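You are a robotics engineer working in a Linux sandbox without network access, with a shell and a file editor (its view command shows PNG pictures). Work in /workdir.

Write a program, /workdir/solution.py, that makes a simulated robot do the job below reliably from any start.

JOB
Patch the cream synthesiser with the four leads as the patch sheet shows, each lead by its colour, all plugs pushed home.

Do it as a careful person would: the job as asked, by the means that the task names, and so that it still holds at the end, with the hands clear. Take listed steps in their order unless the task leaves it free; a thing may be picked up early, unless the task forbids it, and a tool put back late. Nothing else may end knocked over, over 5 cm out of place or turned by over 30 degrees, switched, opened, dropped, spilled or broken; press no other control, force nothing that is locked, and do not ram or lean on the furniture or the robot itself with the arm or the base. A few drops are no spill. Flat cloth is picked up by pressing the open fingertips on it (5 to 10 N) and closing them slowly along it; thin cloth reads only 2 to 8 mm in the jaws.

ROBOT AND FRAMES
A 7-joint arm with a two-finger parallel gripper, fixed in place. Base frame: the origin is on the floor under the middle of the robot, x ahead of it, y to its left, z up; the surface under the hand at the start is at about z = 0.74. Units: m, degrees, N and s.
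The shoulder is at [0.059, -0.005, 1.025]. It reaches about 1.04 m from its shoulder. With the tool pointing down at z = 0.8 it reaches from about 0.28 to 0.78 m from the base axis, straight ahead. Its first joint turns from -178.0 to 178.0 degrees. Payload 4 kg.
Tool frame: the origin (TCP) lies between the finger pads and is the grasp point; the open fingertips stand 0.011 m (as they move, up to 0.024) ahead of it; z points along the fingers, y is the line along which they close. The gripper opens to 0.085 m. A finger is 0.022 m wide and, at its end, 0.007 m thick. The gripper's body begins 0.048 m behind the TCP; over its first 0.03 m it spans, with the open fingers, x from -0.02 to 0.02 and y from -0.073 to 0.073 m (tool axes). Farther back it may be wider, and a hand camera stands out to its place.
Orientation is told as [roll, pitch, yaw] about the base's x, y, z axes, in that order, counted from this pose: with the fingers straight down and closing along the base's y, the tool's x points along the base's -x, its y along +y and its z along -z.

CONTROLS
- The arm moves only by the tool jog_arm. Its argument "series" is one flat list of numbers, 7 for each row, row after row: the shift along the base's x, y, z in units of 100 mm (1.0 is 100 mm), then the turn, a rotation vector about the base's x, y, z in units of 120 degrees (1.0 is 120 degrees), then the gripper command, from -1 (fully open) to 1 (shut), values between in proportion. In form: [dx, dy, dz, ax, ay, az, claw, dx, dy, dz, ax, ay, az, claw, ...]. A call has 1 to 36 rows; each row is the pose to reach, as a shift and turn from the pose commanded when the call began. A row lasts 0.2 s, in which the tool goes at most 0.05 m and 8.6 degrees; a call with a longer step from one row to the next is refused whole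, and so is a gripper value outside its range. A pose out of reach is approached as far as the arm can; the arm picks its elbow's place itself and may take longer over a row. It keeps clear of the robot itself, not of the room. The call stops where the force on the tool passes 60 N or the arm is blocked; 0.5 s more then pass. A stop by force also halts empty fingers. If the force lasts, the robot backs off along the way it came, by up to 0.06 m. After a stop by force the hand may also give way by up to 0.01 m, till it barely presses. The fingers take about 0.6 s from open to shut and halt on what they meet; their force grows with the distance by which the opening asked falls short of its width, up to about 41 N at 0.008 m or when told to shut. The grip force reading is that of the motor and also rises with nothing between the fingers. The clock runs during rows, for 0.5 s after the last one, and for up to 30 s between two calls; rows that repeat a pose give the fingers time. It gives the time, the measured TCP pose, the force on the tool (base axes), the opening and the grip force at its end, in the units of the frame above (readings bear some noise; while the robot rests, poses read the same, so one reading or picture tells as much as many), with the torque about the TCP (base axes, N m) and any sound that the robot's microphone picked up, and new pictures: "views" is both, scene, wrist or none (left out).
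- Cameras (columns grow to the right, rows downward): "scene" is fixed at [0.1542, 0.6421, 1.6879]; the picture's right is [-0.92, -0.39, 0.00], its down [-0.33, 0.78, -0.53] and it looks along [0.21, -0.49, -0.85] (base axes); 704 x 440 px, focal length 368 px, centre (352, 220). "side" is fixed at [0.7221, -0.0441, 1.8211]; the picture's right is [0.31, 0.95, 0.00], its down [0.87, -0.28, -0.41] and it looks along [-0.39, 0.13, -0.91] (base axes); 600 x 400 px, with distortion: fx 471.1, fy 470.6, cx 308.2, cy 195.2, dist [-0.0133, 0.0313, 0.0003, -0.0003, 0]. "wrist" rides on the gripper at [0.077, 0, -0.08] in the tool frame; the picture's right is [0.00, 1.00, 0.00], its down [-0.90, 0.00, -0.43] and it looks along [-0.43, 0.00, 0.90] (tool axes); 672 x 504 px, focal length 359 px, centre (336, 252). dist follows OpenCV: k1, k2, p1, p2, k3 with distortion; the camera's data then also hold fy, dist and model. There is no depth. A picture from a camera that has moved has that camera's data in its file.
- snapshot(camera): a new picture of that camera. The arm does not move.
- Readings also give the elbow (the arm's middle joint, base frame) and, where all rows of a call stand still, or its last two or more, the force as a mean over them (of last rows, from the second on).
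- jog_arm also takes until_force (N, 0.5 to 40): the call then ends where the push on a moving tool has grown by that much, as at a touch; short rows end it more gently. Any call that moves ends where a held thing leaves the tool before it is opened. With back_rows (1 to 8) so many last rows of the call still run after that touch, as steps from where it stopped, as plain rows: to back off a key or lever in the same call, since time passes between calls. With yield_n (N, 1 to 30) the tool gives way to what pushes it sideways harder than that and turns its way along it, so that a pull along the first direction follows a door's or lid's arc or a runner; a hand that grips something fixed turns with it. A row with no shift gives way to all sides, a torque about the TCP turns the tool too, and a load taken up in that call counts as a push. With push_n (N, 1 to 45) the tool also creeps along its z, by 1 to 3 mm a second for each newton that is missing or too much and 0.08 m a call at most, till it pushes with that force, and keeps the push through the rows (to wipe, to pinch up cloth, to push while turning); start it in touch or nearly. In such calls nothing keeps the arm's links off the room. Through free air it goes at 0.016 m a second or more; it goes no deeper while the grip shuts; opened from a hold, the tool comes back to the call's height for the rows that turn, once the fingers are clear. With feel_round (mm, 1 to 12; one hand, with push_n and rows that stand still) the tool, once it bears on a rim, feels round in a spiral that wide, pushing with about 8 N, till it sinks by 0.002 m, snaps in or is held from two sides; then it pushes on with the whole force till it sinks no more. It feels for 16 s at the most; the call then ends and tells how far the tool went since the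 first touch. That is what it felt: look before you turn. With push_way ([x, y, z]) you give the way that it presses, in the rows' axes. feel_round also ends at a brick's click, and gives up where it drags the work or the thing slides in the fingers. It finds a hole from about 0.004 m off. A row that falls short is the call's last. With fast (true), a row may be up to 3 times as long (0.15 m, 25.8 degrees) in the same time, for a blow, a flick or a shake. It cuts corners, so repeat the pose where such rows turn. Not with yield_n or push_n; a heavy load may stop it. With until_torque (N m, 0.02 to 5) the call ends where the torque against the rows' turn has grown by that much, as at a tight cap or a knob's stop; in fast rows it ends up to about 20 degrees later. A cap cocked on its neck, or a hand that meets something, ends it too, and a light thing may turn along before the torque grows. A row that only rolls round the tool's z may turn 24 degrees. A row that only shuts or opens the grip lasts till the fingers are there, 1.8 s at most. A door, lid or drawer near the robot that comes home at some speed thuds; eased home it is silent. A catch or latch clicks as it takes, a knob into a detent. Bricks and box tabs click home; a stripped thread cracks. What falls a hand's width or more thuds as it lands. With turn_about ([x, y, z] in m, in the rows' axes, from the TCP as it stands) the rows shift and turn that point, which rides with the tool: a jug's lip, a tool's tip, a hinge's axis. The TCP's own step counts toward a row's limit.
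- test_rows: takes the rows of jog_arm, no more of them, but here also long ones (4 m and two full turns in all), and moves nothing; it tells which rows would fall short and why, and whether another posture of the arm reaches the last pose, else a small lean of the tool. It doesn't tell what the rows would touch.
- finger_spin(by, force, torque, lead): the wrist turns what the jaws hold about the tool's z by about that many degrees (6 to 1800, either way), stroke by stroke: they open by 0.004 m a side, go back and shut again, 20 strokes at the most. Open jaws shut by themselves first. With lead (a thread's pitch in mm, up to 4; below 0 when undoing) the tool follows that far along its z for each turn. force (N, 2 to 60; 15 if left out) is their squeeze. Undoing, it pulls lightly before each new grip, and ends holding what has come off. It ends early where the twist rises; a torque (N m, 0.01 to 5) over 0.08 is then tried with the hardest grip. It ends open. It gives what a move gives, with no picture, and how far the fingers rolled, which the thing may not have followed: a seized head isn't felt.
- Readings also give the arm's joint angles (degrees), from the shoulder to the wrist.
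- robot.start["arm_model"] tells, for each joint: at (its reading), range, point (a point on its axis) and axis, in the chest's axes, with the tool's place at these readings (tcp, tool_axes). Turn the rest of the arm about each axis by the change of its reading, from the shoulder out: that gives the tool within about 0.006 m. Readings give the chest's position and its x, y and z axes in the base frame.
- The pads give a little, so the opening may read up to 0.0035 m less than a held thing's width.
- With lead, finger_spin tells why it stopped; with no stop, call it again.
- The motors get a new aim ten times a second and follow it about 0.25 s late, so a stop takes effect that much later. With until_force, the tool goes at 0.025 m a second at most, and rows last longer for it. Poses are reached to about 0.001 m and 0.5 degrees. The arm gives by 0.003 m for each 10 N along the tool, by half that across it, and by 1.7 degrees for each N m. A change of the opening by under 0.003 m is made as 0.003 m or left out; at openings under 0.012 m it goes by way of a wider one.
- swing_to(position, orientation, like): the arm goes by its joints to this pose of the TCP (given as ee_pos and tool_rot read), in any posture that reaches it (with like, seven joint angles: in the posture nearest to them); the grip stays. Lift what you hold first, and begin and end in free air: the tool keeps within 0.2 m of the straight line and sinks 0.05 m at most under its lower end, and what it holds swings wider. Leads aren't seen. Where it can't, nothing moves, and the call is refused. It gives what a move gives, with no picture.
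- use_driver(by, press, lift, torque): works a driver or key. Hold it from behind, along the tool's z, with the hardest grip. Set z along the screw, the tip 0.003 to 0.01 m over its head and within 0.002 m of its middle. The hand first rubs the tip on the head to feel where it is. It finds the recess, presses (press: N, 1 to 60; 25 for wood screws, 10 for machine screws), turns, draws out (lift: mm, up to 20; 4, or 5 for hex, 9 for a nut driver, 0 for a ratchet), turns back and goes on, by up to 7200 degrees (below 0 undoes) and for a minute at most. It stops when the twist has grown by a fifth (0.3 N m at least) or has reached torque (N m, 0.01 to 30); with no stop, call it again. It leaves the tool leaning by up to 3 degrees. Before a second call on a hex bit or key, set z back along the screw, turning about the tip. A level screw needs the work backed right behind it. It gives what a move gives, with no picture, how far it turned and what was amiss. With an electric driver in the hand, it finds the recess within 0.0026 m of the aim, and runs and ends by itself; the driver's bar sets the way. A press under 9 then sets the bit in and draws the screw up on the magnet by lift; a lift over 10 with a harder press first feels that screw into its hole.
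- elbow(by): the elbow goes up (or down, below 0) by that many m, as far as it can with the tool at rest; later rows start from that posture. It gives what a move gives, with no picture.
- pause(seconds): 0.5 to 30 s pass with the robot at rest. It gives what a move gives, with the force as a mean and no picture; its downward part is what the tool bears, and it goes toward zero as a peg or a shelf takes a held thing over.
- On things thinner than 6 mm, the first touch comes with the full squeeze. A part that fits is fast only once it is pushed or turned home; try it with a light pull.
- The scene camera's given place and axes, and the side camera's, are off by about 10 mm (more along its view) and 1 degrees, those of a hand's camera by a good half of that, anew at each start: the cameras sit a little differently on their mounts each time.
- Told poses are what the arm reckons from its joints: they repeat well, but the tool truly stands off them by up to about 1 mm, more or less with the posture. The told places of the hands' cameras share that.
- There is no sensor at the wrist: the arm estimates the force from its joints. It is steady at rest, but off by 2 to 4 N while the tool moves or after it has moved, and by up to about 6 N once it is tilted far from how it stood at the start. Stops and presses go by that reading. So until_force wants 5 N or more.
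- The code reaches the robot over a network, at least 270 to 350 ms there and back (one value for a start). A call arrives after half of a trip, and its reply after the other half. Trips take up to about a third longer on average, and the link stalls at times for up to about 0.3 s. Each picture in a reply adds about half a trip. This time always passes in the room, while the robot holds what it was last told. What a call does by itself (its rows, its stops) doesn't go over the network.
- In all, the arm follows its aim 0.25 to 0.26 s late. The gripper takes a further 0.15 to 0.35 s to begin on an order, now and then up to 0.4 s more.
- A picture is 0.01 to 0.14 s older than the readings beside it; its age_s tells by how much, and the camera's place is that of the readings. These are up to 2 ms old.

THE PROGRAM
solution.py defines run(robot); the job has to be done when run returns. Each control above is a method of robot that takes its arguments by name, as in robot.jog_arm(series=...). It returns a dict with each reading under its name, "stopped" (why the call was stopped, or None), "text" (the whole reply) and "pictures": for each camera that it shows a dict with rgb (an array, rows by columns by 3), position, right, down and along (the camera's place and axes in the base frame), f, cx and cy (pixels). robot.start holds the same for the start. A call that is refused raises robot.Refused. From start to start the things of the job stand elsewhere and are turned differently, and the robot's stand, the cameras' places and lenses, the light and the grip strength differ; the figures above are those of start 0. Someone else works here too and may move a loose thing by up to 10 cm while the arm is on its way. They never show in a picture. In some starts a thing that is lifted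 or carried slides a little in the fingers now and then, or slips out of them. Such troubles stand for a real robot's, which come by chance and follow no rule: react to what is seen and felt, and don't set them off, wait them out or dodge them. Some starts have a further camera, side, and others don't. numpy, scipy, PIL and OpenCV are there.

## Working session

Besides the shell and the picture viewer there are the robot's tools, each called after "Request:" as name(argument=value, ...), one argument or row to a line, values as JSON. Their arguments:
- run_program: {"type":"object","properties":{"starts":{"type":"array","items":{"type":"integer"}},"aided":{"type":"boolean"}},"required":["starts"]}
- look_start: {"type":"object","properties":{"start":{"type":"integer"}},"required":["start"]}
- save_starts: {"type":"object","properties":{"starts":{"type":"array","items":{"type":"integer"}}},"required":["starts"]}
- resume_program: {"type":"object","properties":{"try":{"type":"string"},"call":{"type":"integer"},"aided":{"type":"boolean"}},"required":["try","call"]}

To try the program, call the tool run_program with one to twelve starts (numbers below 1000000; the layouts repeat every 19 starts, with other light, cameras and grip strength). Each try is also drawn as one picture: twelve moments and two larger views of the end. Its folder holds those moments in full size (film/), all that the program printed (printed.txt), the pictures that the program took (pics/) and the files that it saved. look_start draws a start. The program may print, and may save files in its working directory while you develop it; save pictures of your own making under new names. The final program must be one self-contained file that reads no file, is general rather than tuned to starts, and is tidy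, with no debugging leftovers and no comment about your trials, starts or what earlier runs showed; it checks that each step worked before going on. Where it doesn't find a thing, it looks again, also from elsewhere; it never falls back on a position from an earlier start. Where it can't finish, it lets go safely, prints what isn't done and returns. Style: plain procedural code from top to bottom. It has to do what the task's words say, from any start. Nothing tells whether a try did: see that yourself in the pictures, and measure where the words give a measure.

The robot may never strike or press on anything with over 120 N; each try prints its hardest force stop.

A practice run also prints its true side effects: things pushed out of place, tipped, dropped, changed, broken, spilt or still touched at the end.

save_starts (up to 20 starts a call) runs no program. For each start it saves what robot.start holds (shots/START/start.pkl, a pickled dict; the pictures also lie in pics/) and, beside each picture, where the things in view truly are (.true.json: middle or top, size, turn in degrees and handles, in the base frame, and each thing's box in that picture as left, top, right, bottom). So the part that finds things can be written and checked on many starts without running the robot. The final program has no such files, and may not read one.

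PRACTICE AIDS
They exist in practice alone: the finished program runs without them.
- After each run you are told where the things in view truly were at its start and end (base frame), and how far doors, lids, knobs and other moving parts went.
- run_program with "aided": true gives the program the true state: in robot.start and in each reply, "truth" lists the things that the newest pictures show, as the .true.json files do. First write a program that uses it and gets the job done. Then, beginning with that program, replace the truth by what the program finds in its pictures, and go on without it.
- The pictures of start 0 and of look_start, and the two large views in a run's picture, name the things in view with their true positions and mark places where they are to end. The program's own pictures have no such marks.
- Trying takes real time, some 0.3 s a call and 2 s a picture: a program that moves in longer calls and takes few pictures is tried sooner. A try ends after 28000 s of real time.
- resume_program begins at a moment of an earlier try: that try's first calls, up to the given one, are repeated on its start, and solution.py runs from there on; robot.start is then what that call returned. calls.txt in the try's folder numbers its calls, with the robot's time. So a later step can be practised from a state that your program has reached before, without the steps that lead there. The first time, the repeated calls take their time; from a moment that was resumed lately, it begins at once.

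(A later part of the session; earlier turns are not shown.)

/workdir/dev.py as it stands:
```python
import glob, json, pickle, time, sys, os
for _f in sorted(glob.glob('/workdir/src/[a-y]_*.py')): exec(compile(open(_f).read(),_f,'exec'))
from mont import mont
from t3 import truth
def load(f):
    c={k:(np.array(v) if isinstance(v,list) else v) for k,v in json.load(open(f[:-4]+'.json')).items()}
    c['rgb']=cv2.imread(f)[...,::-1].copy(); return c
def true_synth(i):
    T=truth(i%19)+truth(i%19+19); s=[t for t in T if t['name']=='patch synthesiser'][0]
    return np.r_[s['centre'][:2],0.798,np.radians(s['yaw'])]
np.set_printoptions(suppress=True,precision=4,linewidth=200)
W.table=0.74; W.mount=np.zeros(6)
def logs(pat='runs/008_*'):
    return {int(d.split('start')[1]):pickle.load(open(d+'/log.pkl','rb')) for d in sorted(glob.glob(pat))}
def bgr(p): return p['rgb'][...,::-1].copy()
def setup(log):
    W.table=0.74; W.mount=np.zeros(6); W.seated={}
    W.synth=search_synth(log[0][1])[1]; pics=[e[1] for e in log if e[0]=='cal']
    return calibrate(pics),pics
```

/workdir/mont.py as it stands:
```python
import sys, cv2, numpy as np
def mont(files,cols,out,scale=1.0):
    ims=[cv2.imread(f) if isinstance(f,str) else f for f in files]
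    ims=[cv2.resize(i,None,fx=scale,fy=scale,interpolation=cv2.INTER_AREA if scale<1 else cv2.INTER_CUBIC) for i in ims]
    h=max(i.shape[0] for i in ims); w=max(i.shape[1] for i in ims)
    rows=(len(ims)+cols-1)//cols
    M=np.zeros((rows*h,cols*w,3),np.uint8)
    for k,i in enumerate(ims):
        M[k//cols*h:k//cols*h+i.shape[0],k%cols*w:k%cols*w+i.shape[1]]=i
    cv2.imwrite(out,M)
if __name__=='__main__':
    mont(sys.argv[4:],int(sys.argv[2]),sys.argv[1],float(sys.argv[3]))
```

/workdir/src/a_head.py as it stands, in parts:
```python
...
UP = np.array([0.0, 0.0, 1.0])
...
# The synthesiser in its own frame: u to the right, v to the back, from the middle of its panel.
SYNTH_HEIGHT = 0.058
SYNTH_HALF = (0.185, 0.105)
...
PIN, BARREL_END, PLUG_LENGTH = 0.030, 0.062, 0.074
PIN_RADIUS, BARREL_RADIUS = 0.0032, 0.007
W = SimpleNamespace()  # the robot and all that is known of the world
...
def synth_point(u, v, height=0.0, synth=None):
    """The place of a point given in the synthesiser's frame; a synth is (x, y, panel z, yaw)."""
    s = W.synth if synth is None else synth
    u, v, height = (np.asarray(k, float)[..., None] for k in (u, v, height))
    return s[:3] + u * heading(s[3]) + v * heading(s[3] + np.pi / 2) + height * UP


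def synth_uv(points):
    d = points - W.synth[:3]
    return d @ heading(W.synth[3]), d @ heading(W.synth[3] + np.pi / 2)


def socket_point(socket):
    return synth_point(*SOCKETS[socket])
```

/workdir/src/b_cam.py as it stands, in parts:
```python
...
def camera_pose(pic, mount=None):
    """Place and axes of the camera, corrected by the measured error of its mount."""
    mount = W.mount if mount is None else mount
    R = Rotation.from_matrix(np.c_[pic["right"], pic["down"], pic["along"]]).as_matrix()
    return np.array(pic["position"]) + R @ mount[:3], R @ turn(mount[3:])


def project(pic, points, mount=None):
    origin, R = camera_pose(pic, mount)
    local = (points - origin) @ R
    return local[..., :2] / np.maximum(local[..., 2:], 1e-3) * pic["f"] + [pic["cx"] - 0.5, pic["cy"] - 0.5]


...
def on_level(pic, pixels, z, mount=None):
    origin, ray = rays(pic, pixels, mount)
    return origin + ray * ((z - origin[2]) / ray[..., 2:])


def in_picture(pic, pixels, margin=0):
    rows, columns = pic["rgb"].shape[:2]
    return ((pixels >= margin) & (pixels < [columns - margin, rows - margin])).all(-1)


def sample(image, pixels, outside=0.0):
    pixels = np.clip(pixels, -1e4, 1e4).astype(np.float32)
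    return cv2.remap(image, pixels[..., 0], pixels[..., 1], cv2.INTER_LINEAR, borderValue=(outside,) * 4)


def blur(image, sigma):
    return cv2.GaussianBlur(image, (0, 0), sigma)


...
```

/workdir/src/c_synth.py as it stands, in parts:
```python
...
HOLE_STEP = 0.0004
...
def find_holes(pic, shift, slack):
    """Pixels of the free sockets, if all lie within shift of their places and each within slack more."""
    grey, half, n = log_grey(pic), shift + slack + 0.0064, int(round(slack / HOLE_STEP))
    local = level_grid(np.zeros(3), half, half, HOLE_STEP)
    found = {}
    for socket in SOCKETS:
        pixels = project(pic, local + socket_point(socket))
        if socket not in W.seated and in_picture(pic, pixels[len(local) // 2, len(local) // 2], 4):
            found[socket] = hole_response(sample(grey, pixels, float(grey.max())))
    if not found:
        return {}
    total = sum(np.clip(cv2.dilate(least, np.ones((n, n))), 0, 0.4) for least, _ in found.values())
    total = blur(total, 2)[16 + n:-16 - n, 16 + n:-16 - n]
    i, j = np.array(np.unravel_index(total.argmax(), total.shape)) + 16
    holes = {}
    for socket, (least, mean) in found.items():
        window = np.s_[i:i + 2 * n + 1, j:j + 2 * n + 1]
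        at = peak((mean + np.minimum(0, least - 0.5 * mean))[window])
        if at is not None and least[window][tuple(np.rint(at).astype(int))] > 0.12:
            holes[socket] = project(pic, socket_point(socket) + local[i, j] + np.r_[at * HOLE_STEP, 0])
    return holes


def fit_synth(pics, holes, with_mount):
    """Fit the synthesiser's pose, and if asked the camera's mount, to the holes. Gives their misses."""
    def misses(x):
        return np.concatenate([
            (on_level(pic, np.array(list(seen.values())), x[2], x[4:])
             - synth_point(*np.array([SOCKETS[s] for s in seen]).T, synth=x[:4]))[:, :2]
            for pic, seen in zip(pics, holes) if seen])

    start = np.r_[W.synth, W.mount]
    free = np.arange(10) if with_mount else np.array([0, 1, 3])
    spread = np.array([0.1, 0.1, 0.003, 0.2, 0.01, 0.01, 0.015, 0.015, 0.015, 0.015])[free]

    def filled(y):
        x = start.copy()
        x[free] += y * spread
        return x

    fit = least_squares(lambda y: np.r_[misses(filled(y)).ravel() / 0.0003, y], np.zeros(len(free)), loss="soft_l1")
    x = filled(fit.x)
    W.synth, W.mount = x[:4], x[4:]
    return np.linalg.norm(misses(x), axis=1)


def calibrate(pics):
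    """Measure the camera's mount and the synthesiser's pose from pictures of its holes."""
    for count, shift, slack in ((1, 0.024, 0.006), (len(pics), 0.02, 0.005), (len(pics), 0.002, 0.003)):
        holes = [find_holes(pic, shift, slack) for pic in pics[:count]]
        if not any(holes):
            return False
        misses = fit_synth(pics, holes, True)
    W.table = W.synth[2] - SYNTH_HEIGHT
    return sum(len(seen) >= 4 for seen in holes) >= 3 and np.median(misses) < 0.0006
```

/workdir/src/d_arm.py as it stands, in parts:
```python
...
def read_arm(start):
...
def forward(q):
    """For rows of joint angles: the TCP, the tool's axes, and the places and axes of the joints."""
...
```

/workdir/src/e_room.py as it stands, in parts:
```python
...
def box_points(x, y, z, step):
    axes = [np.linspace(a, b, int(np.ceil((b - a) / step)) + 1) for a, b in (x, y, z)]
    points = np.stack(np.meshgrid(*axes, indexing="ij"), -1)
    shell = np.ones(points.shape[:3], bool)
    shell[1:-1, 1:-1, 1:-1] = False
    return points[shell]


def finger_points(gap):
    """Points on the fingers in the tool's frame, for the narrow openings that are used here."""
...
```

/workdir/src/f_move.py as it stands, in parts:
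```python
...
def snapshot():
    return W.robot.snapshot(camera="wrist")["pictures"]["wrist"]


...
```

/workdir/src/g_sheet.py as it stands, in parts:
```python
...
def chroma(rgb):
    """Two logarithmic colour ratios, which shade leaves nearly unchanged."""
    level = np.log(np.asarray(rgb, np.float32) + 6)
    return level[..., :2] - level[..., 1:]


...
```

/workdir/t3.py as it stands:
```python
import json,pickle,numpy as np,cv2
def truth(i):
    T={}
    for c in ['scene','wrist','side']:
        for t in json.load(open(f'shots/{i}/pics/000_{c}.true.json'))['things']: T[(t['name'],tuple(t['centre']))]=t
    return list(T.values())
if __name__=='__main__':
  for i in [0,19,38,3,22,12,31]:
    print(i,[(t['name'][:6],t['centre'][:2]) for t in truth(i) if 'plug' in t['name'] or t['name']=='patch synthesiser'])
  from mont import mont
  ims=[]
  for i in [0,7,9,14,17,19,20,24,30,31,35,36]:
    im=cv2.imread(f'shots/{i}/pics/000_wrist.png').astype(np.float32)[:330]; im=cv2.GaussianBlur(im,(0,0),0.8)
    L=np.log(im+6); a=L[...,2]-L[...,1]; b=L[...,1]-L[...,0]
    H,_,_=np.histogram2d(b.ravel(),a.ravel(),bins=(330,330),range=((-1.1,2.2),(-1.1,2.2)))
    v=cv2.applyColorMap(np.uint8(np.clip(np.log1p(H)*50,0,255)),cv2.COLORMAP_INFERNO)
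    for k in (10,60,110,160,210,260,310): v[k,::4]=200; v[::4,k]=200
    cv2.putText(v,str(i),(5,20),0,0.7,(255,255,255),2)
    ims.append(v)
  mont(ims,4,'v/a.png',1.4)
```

View /workdir/v/a.png

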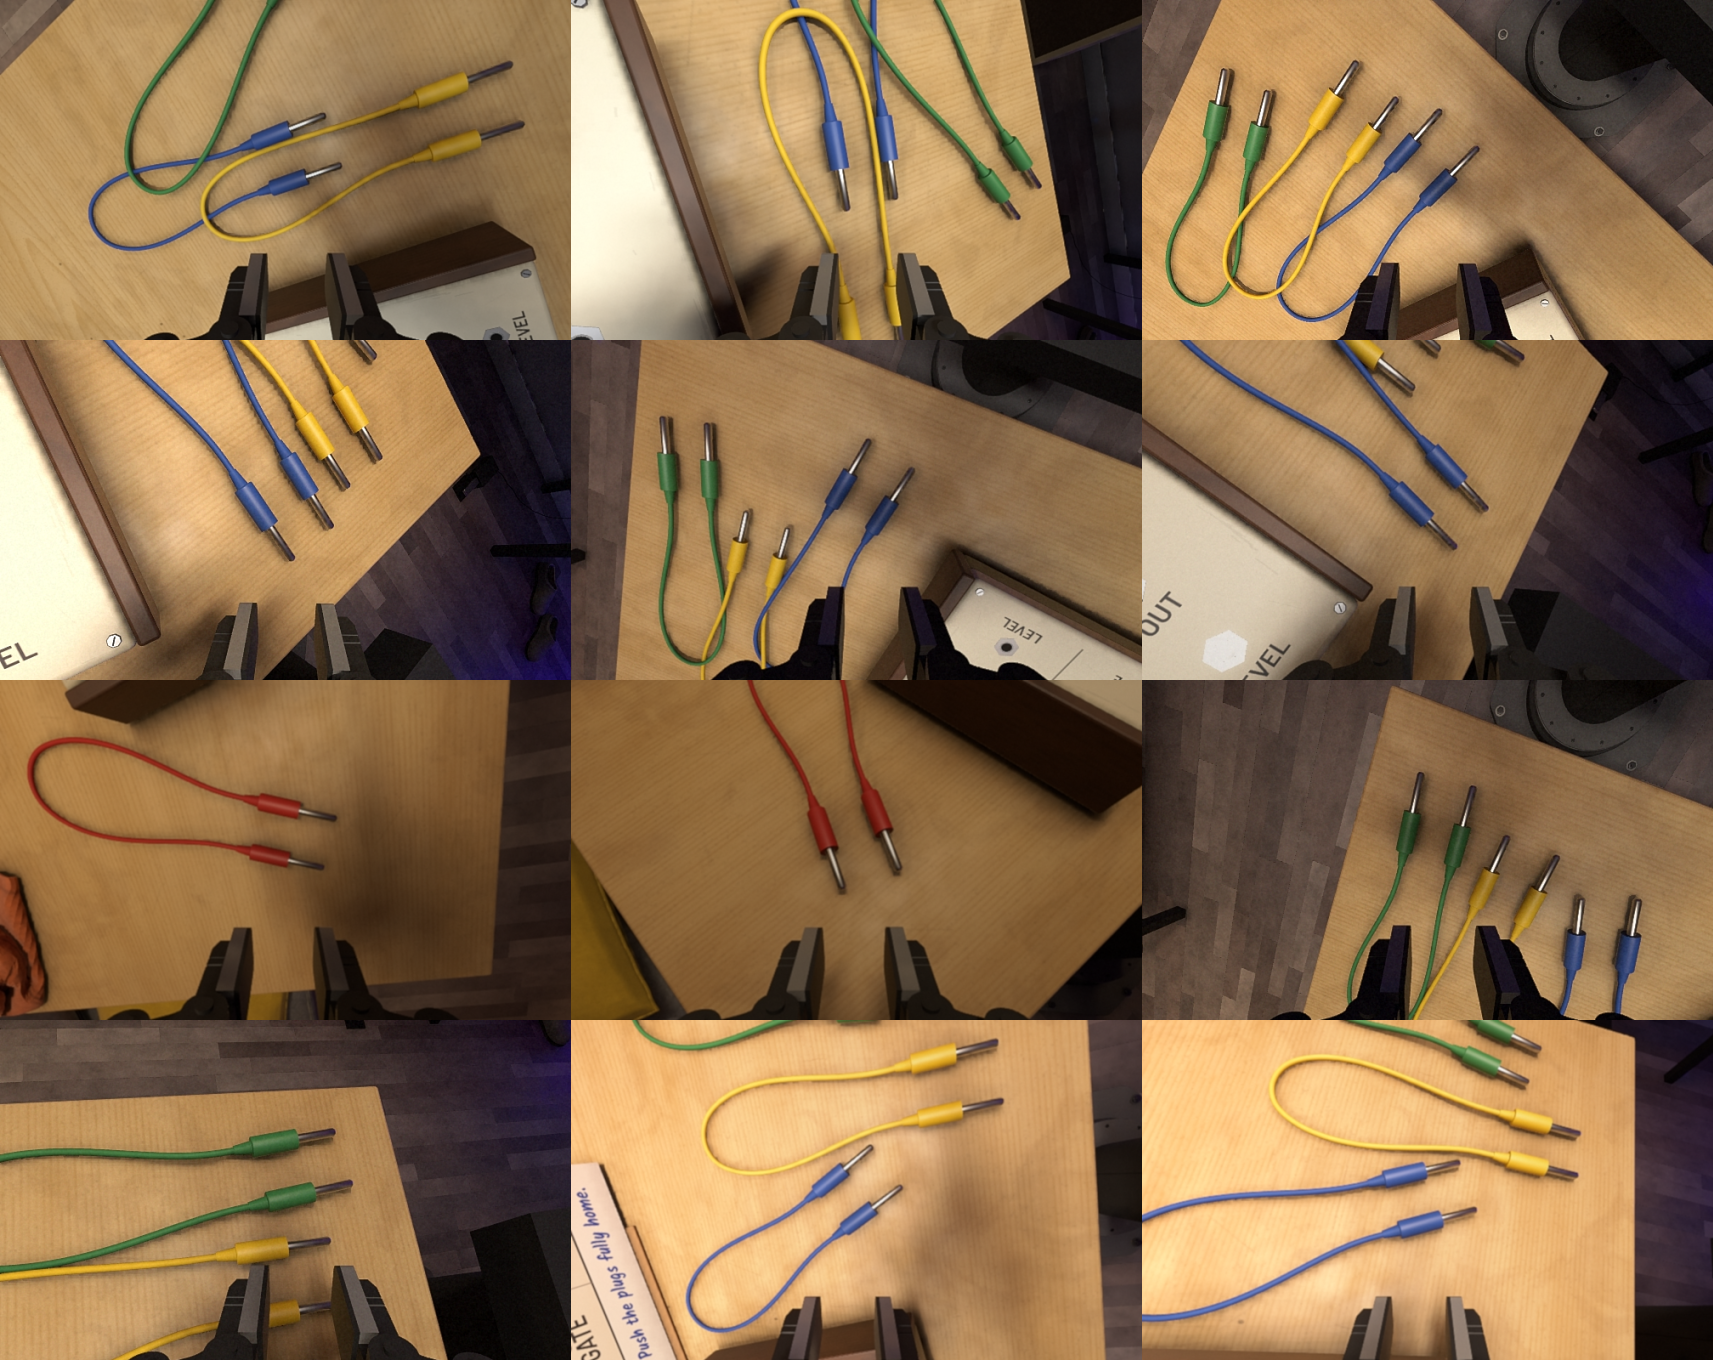

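```bash
cd /workdir && cat > src/h_plug.py <<'EOF'


# ---------------------------------------------------------------- finding plugs

def ramp(value, low, high):
    return np.clip((value - low) / (high - low), 0, 1)


def colour_map(pic, colour):
    """How surely each pixel shows a lead of this colour, judged against the colour of the table."""
    rgb = blur(pic["rgb"].astype(np.float32), 0.6)
    a, b = np.moveaxis(chroma(rgb) - W.wood, -1, 0)
    sure = {"red": lambda: ramp(a - 0.5 * b, 0.3, 0.65),
            "yellow": lambda: ramp(b - 0.7 * abs(a + 0.05), 0.1, 0.4),
            "green": lambda: ramp(-a, 0.2, 0.55) * ramp(b - 0.6 * a, 0.0, 0.25),
            "blue": lambda: ramp(-a - b, 0.65, 1.15) * ramp(-a, 0.2, 0.35)}[colour]()
    return (sure * ramp(rgb.max(2), 12, 30)).astype(np.float32)


def unhidden(pic):
    """1 where the fingers don't hide the picture."""
    mask = np.ones(pic["rgb"].shape[:2], np.float32)
    points = np.r_[finger_points(pic["gap"]), box_points((-0.016, 0.016), (-0.04, 0.04), (-0.043, -0.031), 0.01)]
    for side in (-1, 1):
        half = points[side * points[:, 1] >= pic["gap"] / 2 - 1e-6]
        pixels = project(pic, half @ pic["tool"].T + pic["tcp"]).astype(np.int32)
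        cv2.fillConvexPoly(mask, cv2.convexHull(pixels), 0.0)
    return cv2.erode(mask, np.ones((5, 5)))


def plug_outline():
    """Points on a plug's coloured outline: way from the tip, to the side, round the rim; normal; weight."""
    rows = []
    for side in (-1, 1):
        rows += [(way, side * BARREL_RADIUS, 0, 0, side, 1) for way in np.linspace(PIN + 0.002, BARREL_END - 0.002, 8)]
        rows += [(PIN, side * BARREL_RADIUS * np.cos(a), BARREL_RADIUS * np.sin(a), 1, 0, 1.3) for a in (0.6, 0.8, 0.95)]
        rows += [(BARREL_END, side * 0.0062, -0.003, -1, 0, 0.7)]
        rows += [(way, side * radius, 0, 0, side, 0.7) for way, radius in ((0.065, 0.0043), (0.069, 0.0034), (0.073, 0.0026))]
    return np.array(rows).T


OUTLINE = plug_outline()


def plug_score(views, tips, axes, edge):
    """For rows of plug poses: how well the colour ends at the outline, in the mean over the views."""
    way, aside, around, forth, out, weight = (column[None, :, None] for column in OUTLINE)
    core = np.array([0.005, 0.013, 0.036, 0.046, 0.056, 0.066, 0.071])[None, :, None]
    total, seen = 0.0, 0.0
    for pic, colours, clear in views:
        sight = tips - 0.046 * axes - camera_pose(pic)[0]
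        sight /= np.linalg.norm(sight, axis=1, keepdims=True)
        side = np.cross(axes, sight)
        side /= np.linalg.norm(side, axis=1, keepdims=True) + 1e-9
        ahead, rim = np.cross(sight, side), np.cross(side, axes)
        rim *= np.sign((rim * ahead).sum(1, keepdims=True))
        points = tips[:, None] - way * axes[:, None] + aside * side[:, None] + around * rim[:, None]
        normals = edge * (forth * ahead[:, None] + out * side[:, None])
        inner, outer = project(pic, points - normals), project(pic, points + normals)
        shown = sample(clear, inner) * weight[..., 0]
        middle = project(pic, tips[:, None] - core * axes[:, None])
        filled, counts = sample(colours, middle), sample(clear, middle)
        wrong = (abs(filled - (core[..., 0] > PIN)) * counts).sum(1)
        total += ((sample(colours, inner) - sample(colours, outer)) * shown).sum(1) - 1.5 * wrong
        seen += np.maximum(shown.sum(1), 0.6 * weight.sum())
    return total / seen


def plug_poses(x):
    """Tips and axes for rows of (x, y, z of the barrel's middle, yaw, pitch)."""
    axes = np.c_[np.cos(x[:, 4]) * np.cos(x[:, 3]), np.cos(x[:, 4]) * np.sin(x[:, 3]), np.sin(x[:, 4])]
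    return x[:, :3] + 0.046 * axes, axes


def climb(score, x, spread, rounds=14):
    """Improve x by rounds of ever finer sampling; score(rows, fineness) rates many rows at once."""
    rng = np.random.default_rng(0)
    for fineness in np.geomspace(1, 0.06, rounds):
        rows = x + rng.normal(size=(120, len(x))) * spread * fineness
        x = rows[np.argsort(-score(rows, fineness))[:8]].mean(0)
    return x, score(x[None], 0.0)[0]


def support(point):
    """The height of the panel or table under a point."""
    u, v = synth_uv(point)
    return W.synth[2] if abs(u) < SYNTH_HALF[0] and abs(v) < SYNTH_HALF[1] else W.table


def fit_plug(views, x, flat):
    def score(rows, fineness):
        return plug_score(views, *plug_poses(rows), 0.001 + 0.002 * fineness)

    x = np.r_[x[:2], support(x[:3]) + BARREL_RADIUS, x[3], 0.0] if flat else x
    x, quality = climb(score, x, np.array([0.003, 0.003, 0.005 * (not flat), 0.2, 0.25 * (not flat)]))
    tips, axes = plug_poses(x[None])
    return SimpleNamespace(x=x, tip=tips[0], axis=axes[0], middle=x[:3], flat=flat, quality=quality)


def colour_views(pics, colour):
    return [(pic, colour_map(pic, colour), unhidden(pic)) for pic in pics]


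def find_plugs(pics, colour):
    """The loose plugs of one colour that the pictures show, the surest first."""
    views = colour_views(pics, colour)
    pic, colours, clear = views[0]
    width = 0.014 * pic["f"] / (camera_pose(pic)[0][2] - W.table)
    thick = blur(colours * clear, 0.35 * width) - blur(colours * clear, 1.5 * width)
    heights, yaws, pitches = (k.ravel() for k in np.meshgrid(
        W.table + BARREL_RADIUS + np.r_[0:0.1:0.0097], np.radians(np.r_[0:360:20]), np.radians([20, 0, -20, -45, -70])))
    plugs = []
    for _ in range(6):
        _, top, _, pixel = cv2.minMaxLoc(thick)
        if top < 0.25:
            break
        cv2.circle(thick, pixel, int(1.1 * width), 0.0, -1)
        x = np.c_[on_level(pic, [pixel], heights[:, None]), yaws, pitches]
        x = x[np.argmax(plug_score(views, *plug_poses(x), 0.0035) - 0.05 * abs(x[:, 4]))]
        turned = np.r_[x[:3], x[3] + np.pi, -x[4]]
        plug = max((fit_plug(views, start, False) for start in (x, turned)), key=lambda p: p.quality)
        lying = fit_plug(views, plug.x, True)
        if lying.quality > plug.quality - 0.04:
            plug = lying
        plug.colour = colour
        seated = any(np.linalg.norm(plug.middle - socket_point(s) - 0.016 * UP) < 0.015 for s in W.seated)
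        known = any(np.linalg.norm(plug.middle - other.middle) < 0.011 for other in plugs)
        if plug.quality > 0.35 and plug.middle[2] > W.table - 0.005 and not seated and not known:
            plugs.append(plug)
    return sorted(plugs, key=lambda p: -p.quality)


def wood_colour(pic):
    """The colour of the table, from a band round the synthesiser."""
    u, v = np.meshgrid(np.r_[-0.3:0.3:0.005], np.r_[-0.16:0.12:0.005])
    band = (abs(u) > 0.22) | (v < -0.13)
    pixels = project(pic, synth_point(u, v, -SYNTH_HEIGHT))
    return np.median(chroma(sample(blur(pic["rgb"], 1), pixels))[band & in_picture(pic, pixels)], 0)
EOF
python3 - <<'EOF'
s=open('/workdir/src/f_move.py').read()
s=s.replace('''    return W.robot.snapshot(camera="wrist")["pictures"]["wrist"]''','''    """A picture of the hand camera, with the hand's state beside it."""
    return dict(W.robot.snapshot(camera="wrist")["pictures"]["wrist"], tcp=W.p, tool=W.R, gap=W.gap)''')
open('/workdir/src/f_move.py','w').write(s)
EOF
cat >> dev.py <<'EOF'
def setup2(i,log):
    read_arm(pickle.load(open(f'shots/{i}/start.pkl','rb')))
    for e in log:
        p,R=forward(e[2][None])[:2]; e[1].update(tcp=p[0],tool=R[0],gap=0.085 if e[0] in('over','sheet','cal') else 0.024)
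    setup(log); W.wood=wood_colour(log[0][1])
def draw(pic,plugs,im=None):
    im=bgr(pic) if im is None else im
    for p in plugs:
        a=project(pic,p.tip-np.array([0,0.03,0.062,0.074])[:,None]*p.axis)
        for k in a: cv2.circle(im,tuple(int(j) for j in np.rint(k*8)),14,(255,0,255) if p.flat else (0,255,255),-1,cv2.LINE_AA,3)
    return im
EOF
cat > t7.py <<'EOF'
exec(open('dev.py').read())
L=logs(); ims=[]
for i,log in L.items():
    setup2(i,log); W.table=0.74; print(i,W.wood)
    for g,cols in (('green',['green','yellow']),('blue',['blue','yellow']),('red',['red'])):
        pics=[e[1] for e in log if e[0]==g]
        for c in cols:
            t=time.time(); P=find_plugs(pics,c); T=np.array([t['centre'] for t in log[0][3] if t['name']==c+' patch plug'])
            o=''
            for p in P:
                e=p.tip-0.037*p.axis-T; e=e[np.linalg.norm(e,axis=1).argmin()]
                o+=f' | q{p.quality:.2f} {"F" if p.flat else "T%d"%np.degrees(p.x[4])} al{e@p.axis*1000:.1f} la{np.cross(p.axis,e)[2]*1000:.1f} z{e[2]*1000:.0f}'
            print('  ',g[0],c[0],o)
        if i in(1,7,31) and g=='blue':
            for p in pics[:1]:
                m=np.stack([colour_map(p,c) for c in('blue','green','red')],-1)+colour_map(p,'yellow')[...,None]*[0,1,1]
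                ims.append(np.uint8(np.clip(m*255+60*(1-unhidden(p))[...,None],0,255))); ims.append(draw(p,find_plugs(pics,'yellow')+find_plugs(pics,'blue')))
print(time.time()-t)
mont(ims[::2]+ims[1::2],3,'v/a.png',0.8)
EOF
python3 t7.py
```

```text
1 [0.2202 0.3514]
   g g  | q0.56 F al0.1 la-0.3 z0 | q0.50 F al-0.3 la-0.6 z0
   g y  | q0.94 F al1.4 la-0.2 z0 | q0.82 F al0.7 la-0.4 z0
   b b  | q0.41 F al-0.7 la-1.9 z0 | q0.40 F al-1.2 la-2.2 z0
   b y  | q0.88 F al1.5 la-0.5 z0 | q0.86 F al1.7 la-0.2 z0
   r r  | q0.80 F al-0.7 la-0.4 z0 | q0.79 F al-1.0 la-0.4 z0
16 [0.2318 0.4003]
   g g  | q0.80 F al-2.5 la1.5 z0 | q0.79 F al-1.6 la1.8 z0
   g y  | q0.96 F al-0.6 la1.9 z0 | q0.62 F al-0.3 la1.7 z0 | q0.37 T75 al9.2 la5.6 z10
   b b  | q0.57 F al-3.0 la0.1 z0 | q0.53 F al-2.2 la0.0 z0
   b y  | q0.91 F al-2.4 la-0.1 z0 | q0.87 F al-3.0 la-0.0 z0
   r r  | q0.90 F al-3.0 la-0.6 z0 | q0.89 F al-3.3 la-0.3 z0
17 [0.2244 0.3641]
   g g  | q0.76 F al-0.2 la1.8 z0 | q0.75 F al0.2 la1.7 z0
   g y  | q0.91 F al0.3 la2.4 z0 | q0.51 T-59 al20.6 la-3.0 z-10 | q0.36 T-65 al5.2 la-6.8 z-1
   b b  | q0.51 F al-1.3 la2.2 z0 | q0.51 F al-1.3 la1.3 z0
   b y  | q0.79 F al-0.1 la1.4 z0 | q0.54 F al0.1 la2.1 z0
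   r r  | q0.81 F al-1.2 la-1.0 z0 | q0.80 F al-1.4 la-0.9 z0
31 [0.2328 0.3969]
   g g  | q0.83 F al-1.0 la0.1 z0 | q0.82 F al-1.5 la0.3 z0
   g y  | q0.90 F al-0.5 la-0.0 z0 | q0.88 F al-0.6 la-0.2 z0
   b b  | q0.66 F al-1.3 la1.1 z0 | q0.64 F al-1.3 la1.5 z0 | q0.39 T-64 al25.5 la2.5 z-16
   b y  | q0.91 F al-0.0 la0.7 z0 | q0.84 F al0.0 la1.2 z0
   r r  | q0.92 F al-1.6 la1.0 z0 | q0.91 F al-1.2 la1.5 z0
38 [0.2265 0.3917]
   g g  | q0.80 F al-0.4 la0.3 z0 | q0.78 F al0.1 la0.2 z0
   g y  | q0.97 F al0.4 la0.4 z0 | q0.94 F al0.1 la0.5 z0 | q0.59 T-52 al0.5 la-3.8 z13
   b b  | q0.49 F al0.1 la-0.3 z0 | q0.49 F al-0.5 la-0.5 z0 | q0.36 T-13 al439.8 la41.6 z16
   b y  | q0.84 F al0.6 la-0.4 z0 | q0.78 F al0.8 la-0.4 z0
   r r  | q0.90 F al-1.0 la0.3 z0 | q0.88 F al-1.3 la0.4 z0
5 [0.1843 0.3528]
   g g  | q0.78 F al-0.4 la0.8 z0 | q0.77 F al-1.2 la1.2 z0
   g y  | q0.62 F al0.6 la0.9 z0 | q0.59 F al0.5 la1.0 z0
   b b  | q0.52 F al-1.5 la0.5 z0 | q0.51 F al-2.2 la0.8 z0
   b y  | q0.95 F al0.3 la1.1 z0 | q0.90 F al0.2 la1.1 z0
   r r  | q0.89 F al-1.4 la1.0 z0 | q0.88 F al-1.7 la0.9 z0 | q0.43 T-49 al29.8 la0.0 z-12
7 [0.3114 0.5267]
   g g  | q0.63 T11 al0.8 la1.7 z2 | q0.62 T5 al1.2 la3.3 z-0 | q0.38 T-60 al19.3 la4.7 z-10
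   g y  | q0.88 F al2.3 la3.4 z0 | q0.71 F al2.1 la3.7 z0
   b b  | q0.43 T6 al3.4 la1.9 z-4 | q0.40 F al3.1 la0.2 z0 | q0.37 T63 al16.7 la-2.2 z10
   b y  | q0.55 F al1.6 la-0.3 z0
   r r  | q0.65 T9 al-1.5 la1.2 z-3 | q0.61 T16 al-1.6 la2.0 z-3 | q0.51 T-29 al31.9 la-0.8 z-14
8 [0.2957 0.3857]
   g g  | q0.73 F al-0.9 la-0.1 z0 | q0.72 F al-0.8 la-0.0 z0
   g y  | q0.97 F al-0.4 la-0.1 z0 | q0.63 F al-0.7 la0.2 z0 | q0.56 T60 al28.1 la0.6 z16
   b b  | q0.55 F al-2.8 la0.8 z0 | q0.52 F al-2.5 la0.2 z0 | q0.42 T-54 al27.5 la1.1 z-12
   b y  | q0.92 F al0.0 la-0.1 z0 | q0.61 F al-0.1 la0.2 z0
   r r  | q0.89 F al-1.2 la0.7 z0 | q0.88 F al-1.2 la1.0 z0
0.5916311740875244
```

View /workdir/v/a.png

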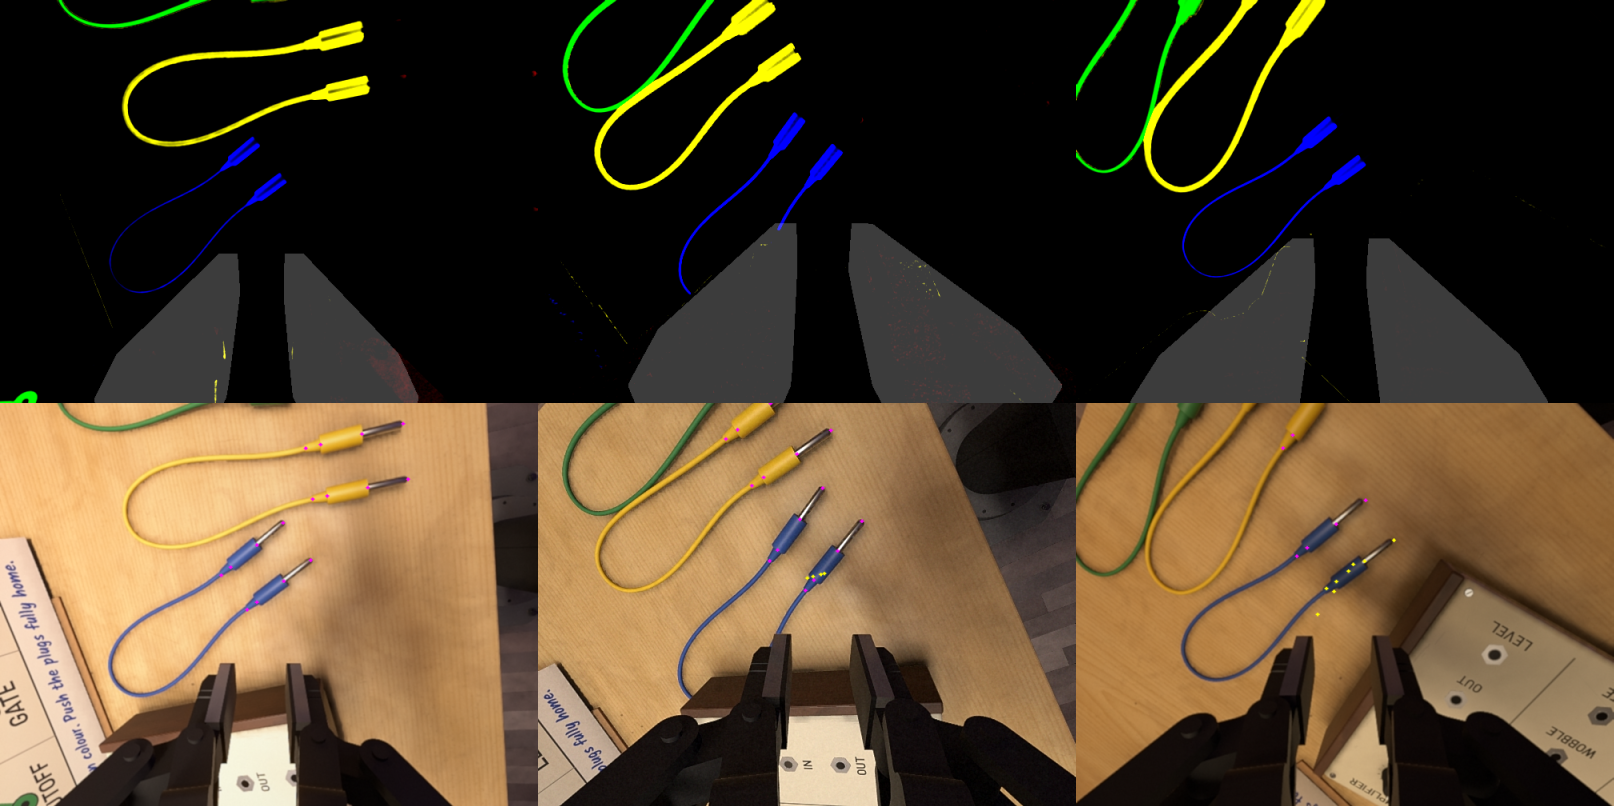

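```bash
cd /workdir && python3 - <<'EOF'
s=open('src/h_plug.py').read()
s=s.replace('''ramp(b - 0.7 * abs(a + 0.05), 0.1, 0.4)''','''ramp(b - 0.7 * abs(a + 0.05), 0.12, 0.45)''')
s=s.replace('''ramp(-a - b, 0.65, 1.15) * ramp(-a, 0.2, 0.35)}''','''ramp(-a - b, 0.55, 0.95) * ramp(-a, 0.12, 0.28)}''')
s=s.replace('''    return (sure * ramp(rgb.max(2), 12, 30)).astype(np.float32)''','''    sure = (sure * ramp(rgb.max(2), 12, 30)).astype(np.float32)
    return cv2.morphologyEx(sure, cv2.MORPH_CLOSE, cv2.getStructuringElement(cv2.MORPH_ELLIPSE, (5, 5)))''')
old=s[s.index('def find_plugs'):s.index('def wood_colour')]
new='''def cover(pic, mask, a, b, radius):
    """Zero a rod between two points in a picture-sized mask."""
    ends = project(pic, np.array([a, b])).round().astype(int).clip(-5000, 5000)
    depth = max(((a + b) / 2 - camera_pose(pic)[0]) @ pic["along"], 0.05)
    cv2.line(mask, ends[0].tolist(), ends[1].tolist(), 0.0, int(2 * radius * pic["f"] / depth) + 2)


def thick_spots(pic, colours):
    """Pixels where the colour is as wide as a plug's barrel, the clearest first; seated plugs are left out."""
    colours = colours * unhidden(pic)
    for socket in W.seated:
        cover(pic, colours, socket_point(socket), socket_point(socket) + 0.04 * UP, 0.009)
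    width = 0.014 * pic["f"] / (camera_pose(pic)[0][2] - W.table)
    thick = blur(colours, 0.35 * width) - blur(colours, 1.5 * width)
    spots = []
    while len(spots) < 6 and thick.max() > 0.25:
        spots.append(cv2.minMaxLoc(thick)[3])
        cv2.circle(thick, spots[-1], int(0.9 * width), 0.0, -1)
    return spots


def find_plugs(pics, colour):
    """The loose plugs of one colour that the pictures show, the surest first."""
    views = colour_views(pics, colour)
    heights, yaws, pitches = (k.ravel() for k in np.meshgrid(
        W.table + BARREL_RADIUS + np.r_[0:0.1:0.0097], np.radians(np.r_[0:360:20]), np.radians([20, 0, -20, -45, -70])))
    plugs = []
    for pic, colours, _ in views:
        for pixel in thick_spots(pic, colours):
            unexplained = np.ones(colours.shape, np.float32)
            for plug in plugs:
                cover(pic, unexplained, plug.tip - 0.034 * plug.axis, plug.tip - 0.068 * plug.axis, 0.007)
            if not unexplained[pixel[::-1]]:
                continue
            x = np.c_[on_level(pic, [pixel], heights[:, None]), yaws, pitches]
            x = x[np.argmax(plug_score(views, *plug_poses(x), 0.0035) - 0.05 * abs(x[:, 4]))]
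            turned = np.r_[x[:3], x[3] + np.pi, -x[4]]
            plug = max((fit_plug(views, start, False) for start in (x, turned)), key=lambda p: p.quality)
            lying = fit_plug(views, plug.x, True)
            plug = lying if lying.quality > plug.quality - 0.04 else plug
            plug.colour = colour
            known = [other.middle for other in plugs] + [socket_point(s) + 0.016 * UP for s in W.seated]
            if (plug.quality > 0.4 and plug.middle[2] > support(plug.middle)
                    and all(np.linalg.norm(plug.middle - place) > 0.012 for place in known)):
                plugs.append(plug)
    return sorted(plugs, key=lambda p: -p.quality)[:2]


'''
s=s.replace(old,new)
open('src/h_plug.py','w').write(s)

s=open('src/c_synth.py').read()
s=s.replace("pixels = project(pic, local + socket_point(socket))","pixels = project(pic, local + socket_point(socket) + NUT * UP)")
s=s.replace("project(pic, socket_point(socket) + local[i, j] + np.r_[at * HOLE_STEP, 0])","project(pic, socket_point(socket) + local[i, j] + np.r_[at * HOLE_STEP, NUT])")
s=s.replace("np.array(list(seen.values())), x[2], x[4:])","np.array(list(seen.values())), x[2] + NUT, x[4:])")
s=s.replace("def fit_synth(pics, holes, with_mount):\n    \"\"\"Fit the synthesiser's pose, and if asked the camera's mount, to the holes. Gives their misses.\"\"\"","def fit_synth(pics, holes, with_mount):\n    \"\"\"Fit the synthesiser's place on the table, and if asked the camera's mount, to the holes. Gives their misses.\"\"\"")
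s=s.replace("free = np.arange(10) if with_mount else np.array([0, 1, 3])","free = [0, 1, 3] + [4, 5, 6, 7, 8, 9] * with_mount")
s=s.replace("[0.1, 0.1, 0.003, 0.2,","[0.1, 0.1, 0.0, 0.2,")
s=s.replace("    W.table = W.synth[2] - SYNTH_HEIGHT\n","")
open('src/c_synth.py','w').write(s)
s=open('src/a_head.py').read()
s=s.replace("SYNTH_HEIGHT = 0.058","SYNTH_HEIGHT, NUT = 0.058, 0.0008")
open('src/a_head.py','w').write(s)
EOF
python3 t7.py | cut -c1-150
```

```text
1 [0.2199 0.3519]
   g g  | q0.57 F al0.1 la-0.3 z0 | q0.51 F al-0.3 la-0.6 z0
   g y  | q0.95 F al1.3 la-0.2 z0 | q0.82 F al0.7 la-0.4 z0
   b b  | q0.47 F al-0.3 la-0.7 z0 | q0.47 F al-0.9 la-0.9 z0
   b y  | q0.90 F al1.4 la-0.4 z0 | q0.87 F al1.7 la-0.1 z0
   r r  | q0.82 F al-0.8 la-0.4 z0 | q0.80 F al-1.0 la-0.3 z0
16 [0.2314 0.4002]
   g g  | q0.81 F al-2.5 la1.5 z0 | q0.80 F al-1.6 la1.8 z0
   g y  | q0.97 F al-0.7 la1.9 z0 | q0.62 F al-0.5 la1.9 z0
   b b  | q0.81 F al-2.6 la0.2 z0 | q0.80 F al-2.1 la-0.0 z0
   b y  | q0.92 F al-2.4 la-0.0 z0 | q0.89 F al-3.1 la0.0 z0
   r r  | q0.91 F al-2.9 la-0.6 z0 | q0.89 F al-3.2 la-0.3 z0
17 [0.2231 0.3641]
   g g  | q0.81 F al-0.8 la0.9 z0 | q0.80 F al-0.2 la0.7 z0
   g y  | q0.92 T-1 al0.0 la1.5 z2
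   b b  | q0.72 F al-0.7 la0.9 z0 | q0.71 F al-0.8 la1.5 z0
   b y  | q0.78 F al-0.8 la1.0 z0 | q0.54 F al-1.5 la2.0 z0
   r r  | q0.81 F al-0.7 la-0.2 z0 | q0.80 F al-0.8 la0.2 z0
31 [0.2325 0.3965]
   g g  | q0.83 F al-0.7 la0.7 z0 | q0.81 F al-1.0 la0.7 z0
   g y  | q0.96 F al-0.3 la0.7 z0 | q0.91 F al-0.3 la0.5 z0
   b b  | q0.84 F al-0.7 la1.7 z0 | q0.81 F al-0.6 la2.1 z0
   b y  | q0.93 F al-0.3 la1.2 z0 | q0.88 F al-0.3 la1.5 z0
   r r  | q0.92 F al-1.9 la1.4 z0 | q0.92 F al-2.4 la0.9 z0
38 [0.2266 0.3916]
   g g  | q0.83 F al-0.6 la0.1 z0 | q0.81 F al-0.2 la-0.1 z0
   g y  | q0.98 F al0.2 la0.1 z0 | q0.94 F al-0.1 la0.0 z0
   b b  | q0.74 F al-0.3 la-0.3 z0 | q0.71 F al0.2 la-0.2 z0
   b y  | q0.87 F al0.2 la-0.3 z0 | q0.82 F al0.5 la-0.4 z0
   r r  | q0.91 F al-0.8 la0.1 z0 | q0.89 F al-1.1 la0.1 z0
5 [0.1843 0.3525]
   g g  | q0.77 F al-0.8 la1.6 z0 | q0.75 F al0.1 la1.1 z0
   g y  | q0.62 F al0.5 la1.6 z0 | q0.59 F al0.4 la2.1 z0
   b b  | q0.79 F al-1.6 la0.8 z0 | q0.69 F al-1.8 la1.5 z0
   b y  | q0.95 F al-0.6 la1.4 z0 | q0.88 F al-0.7 la1.2 z0
   r r  | q0.89 F al-1.9 la0.7 z0 | q0.89 F al-2.2 la0.4 z0
7 [0.3114 0.5261]
   g g  | q0.73 F al-0.2 la-0.3 z0 | q0.70 F al0.6 la-0.4 z0
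   g y  | q0.95 F al2.0 la-0.4 z0 | q0.66 F al1.7 la-0.3 z0
   b b  | q0.67 F al-0.3 la-1.3 z0 | q0.66 F al0.7 la-1.3 z0
   b y  | q0.79 F al0.5 la-1.3 z0 | q0.41 F al0.1 la-2.9 z0
   r r  | q0.80 T6 al1.2 la-0.9 z3 | q0.76 T7 al1.7 la0.4 z4
8 [0.2956 0.3857]
   g g  | q0.75 F al-1.0 la0.1 z0 | q0.74 F al-0.9 la0.3 z0
   g y  | q0.97 F al-0.6 la0.3 z0 | q0.65 F al-0.9 la0.4 z0
   b b  | q0.73 F al-2.5 la0.6 z0 | q0.72 F al-2.4 la0.3 z0
   b y  | q0.91 F al-0.4 la-0.2 z0 | q0.62 F al-0.6 la0.1 z0
   r r  | q0.89 F al-1.6 la0.7 z0 | q0.88 F al-1.4 la0.8 z0
0.33817386627197266
```

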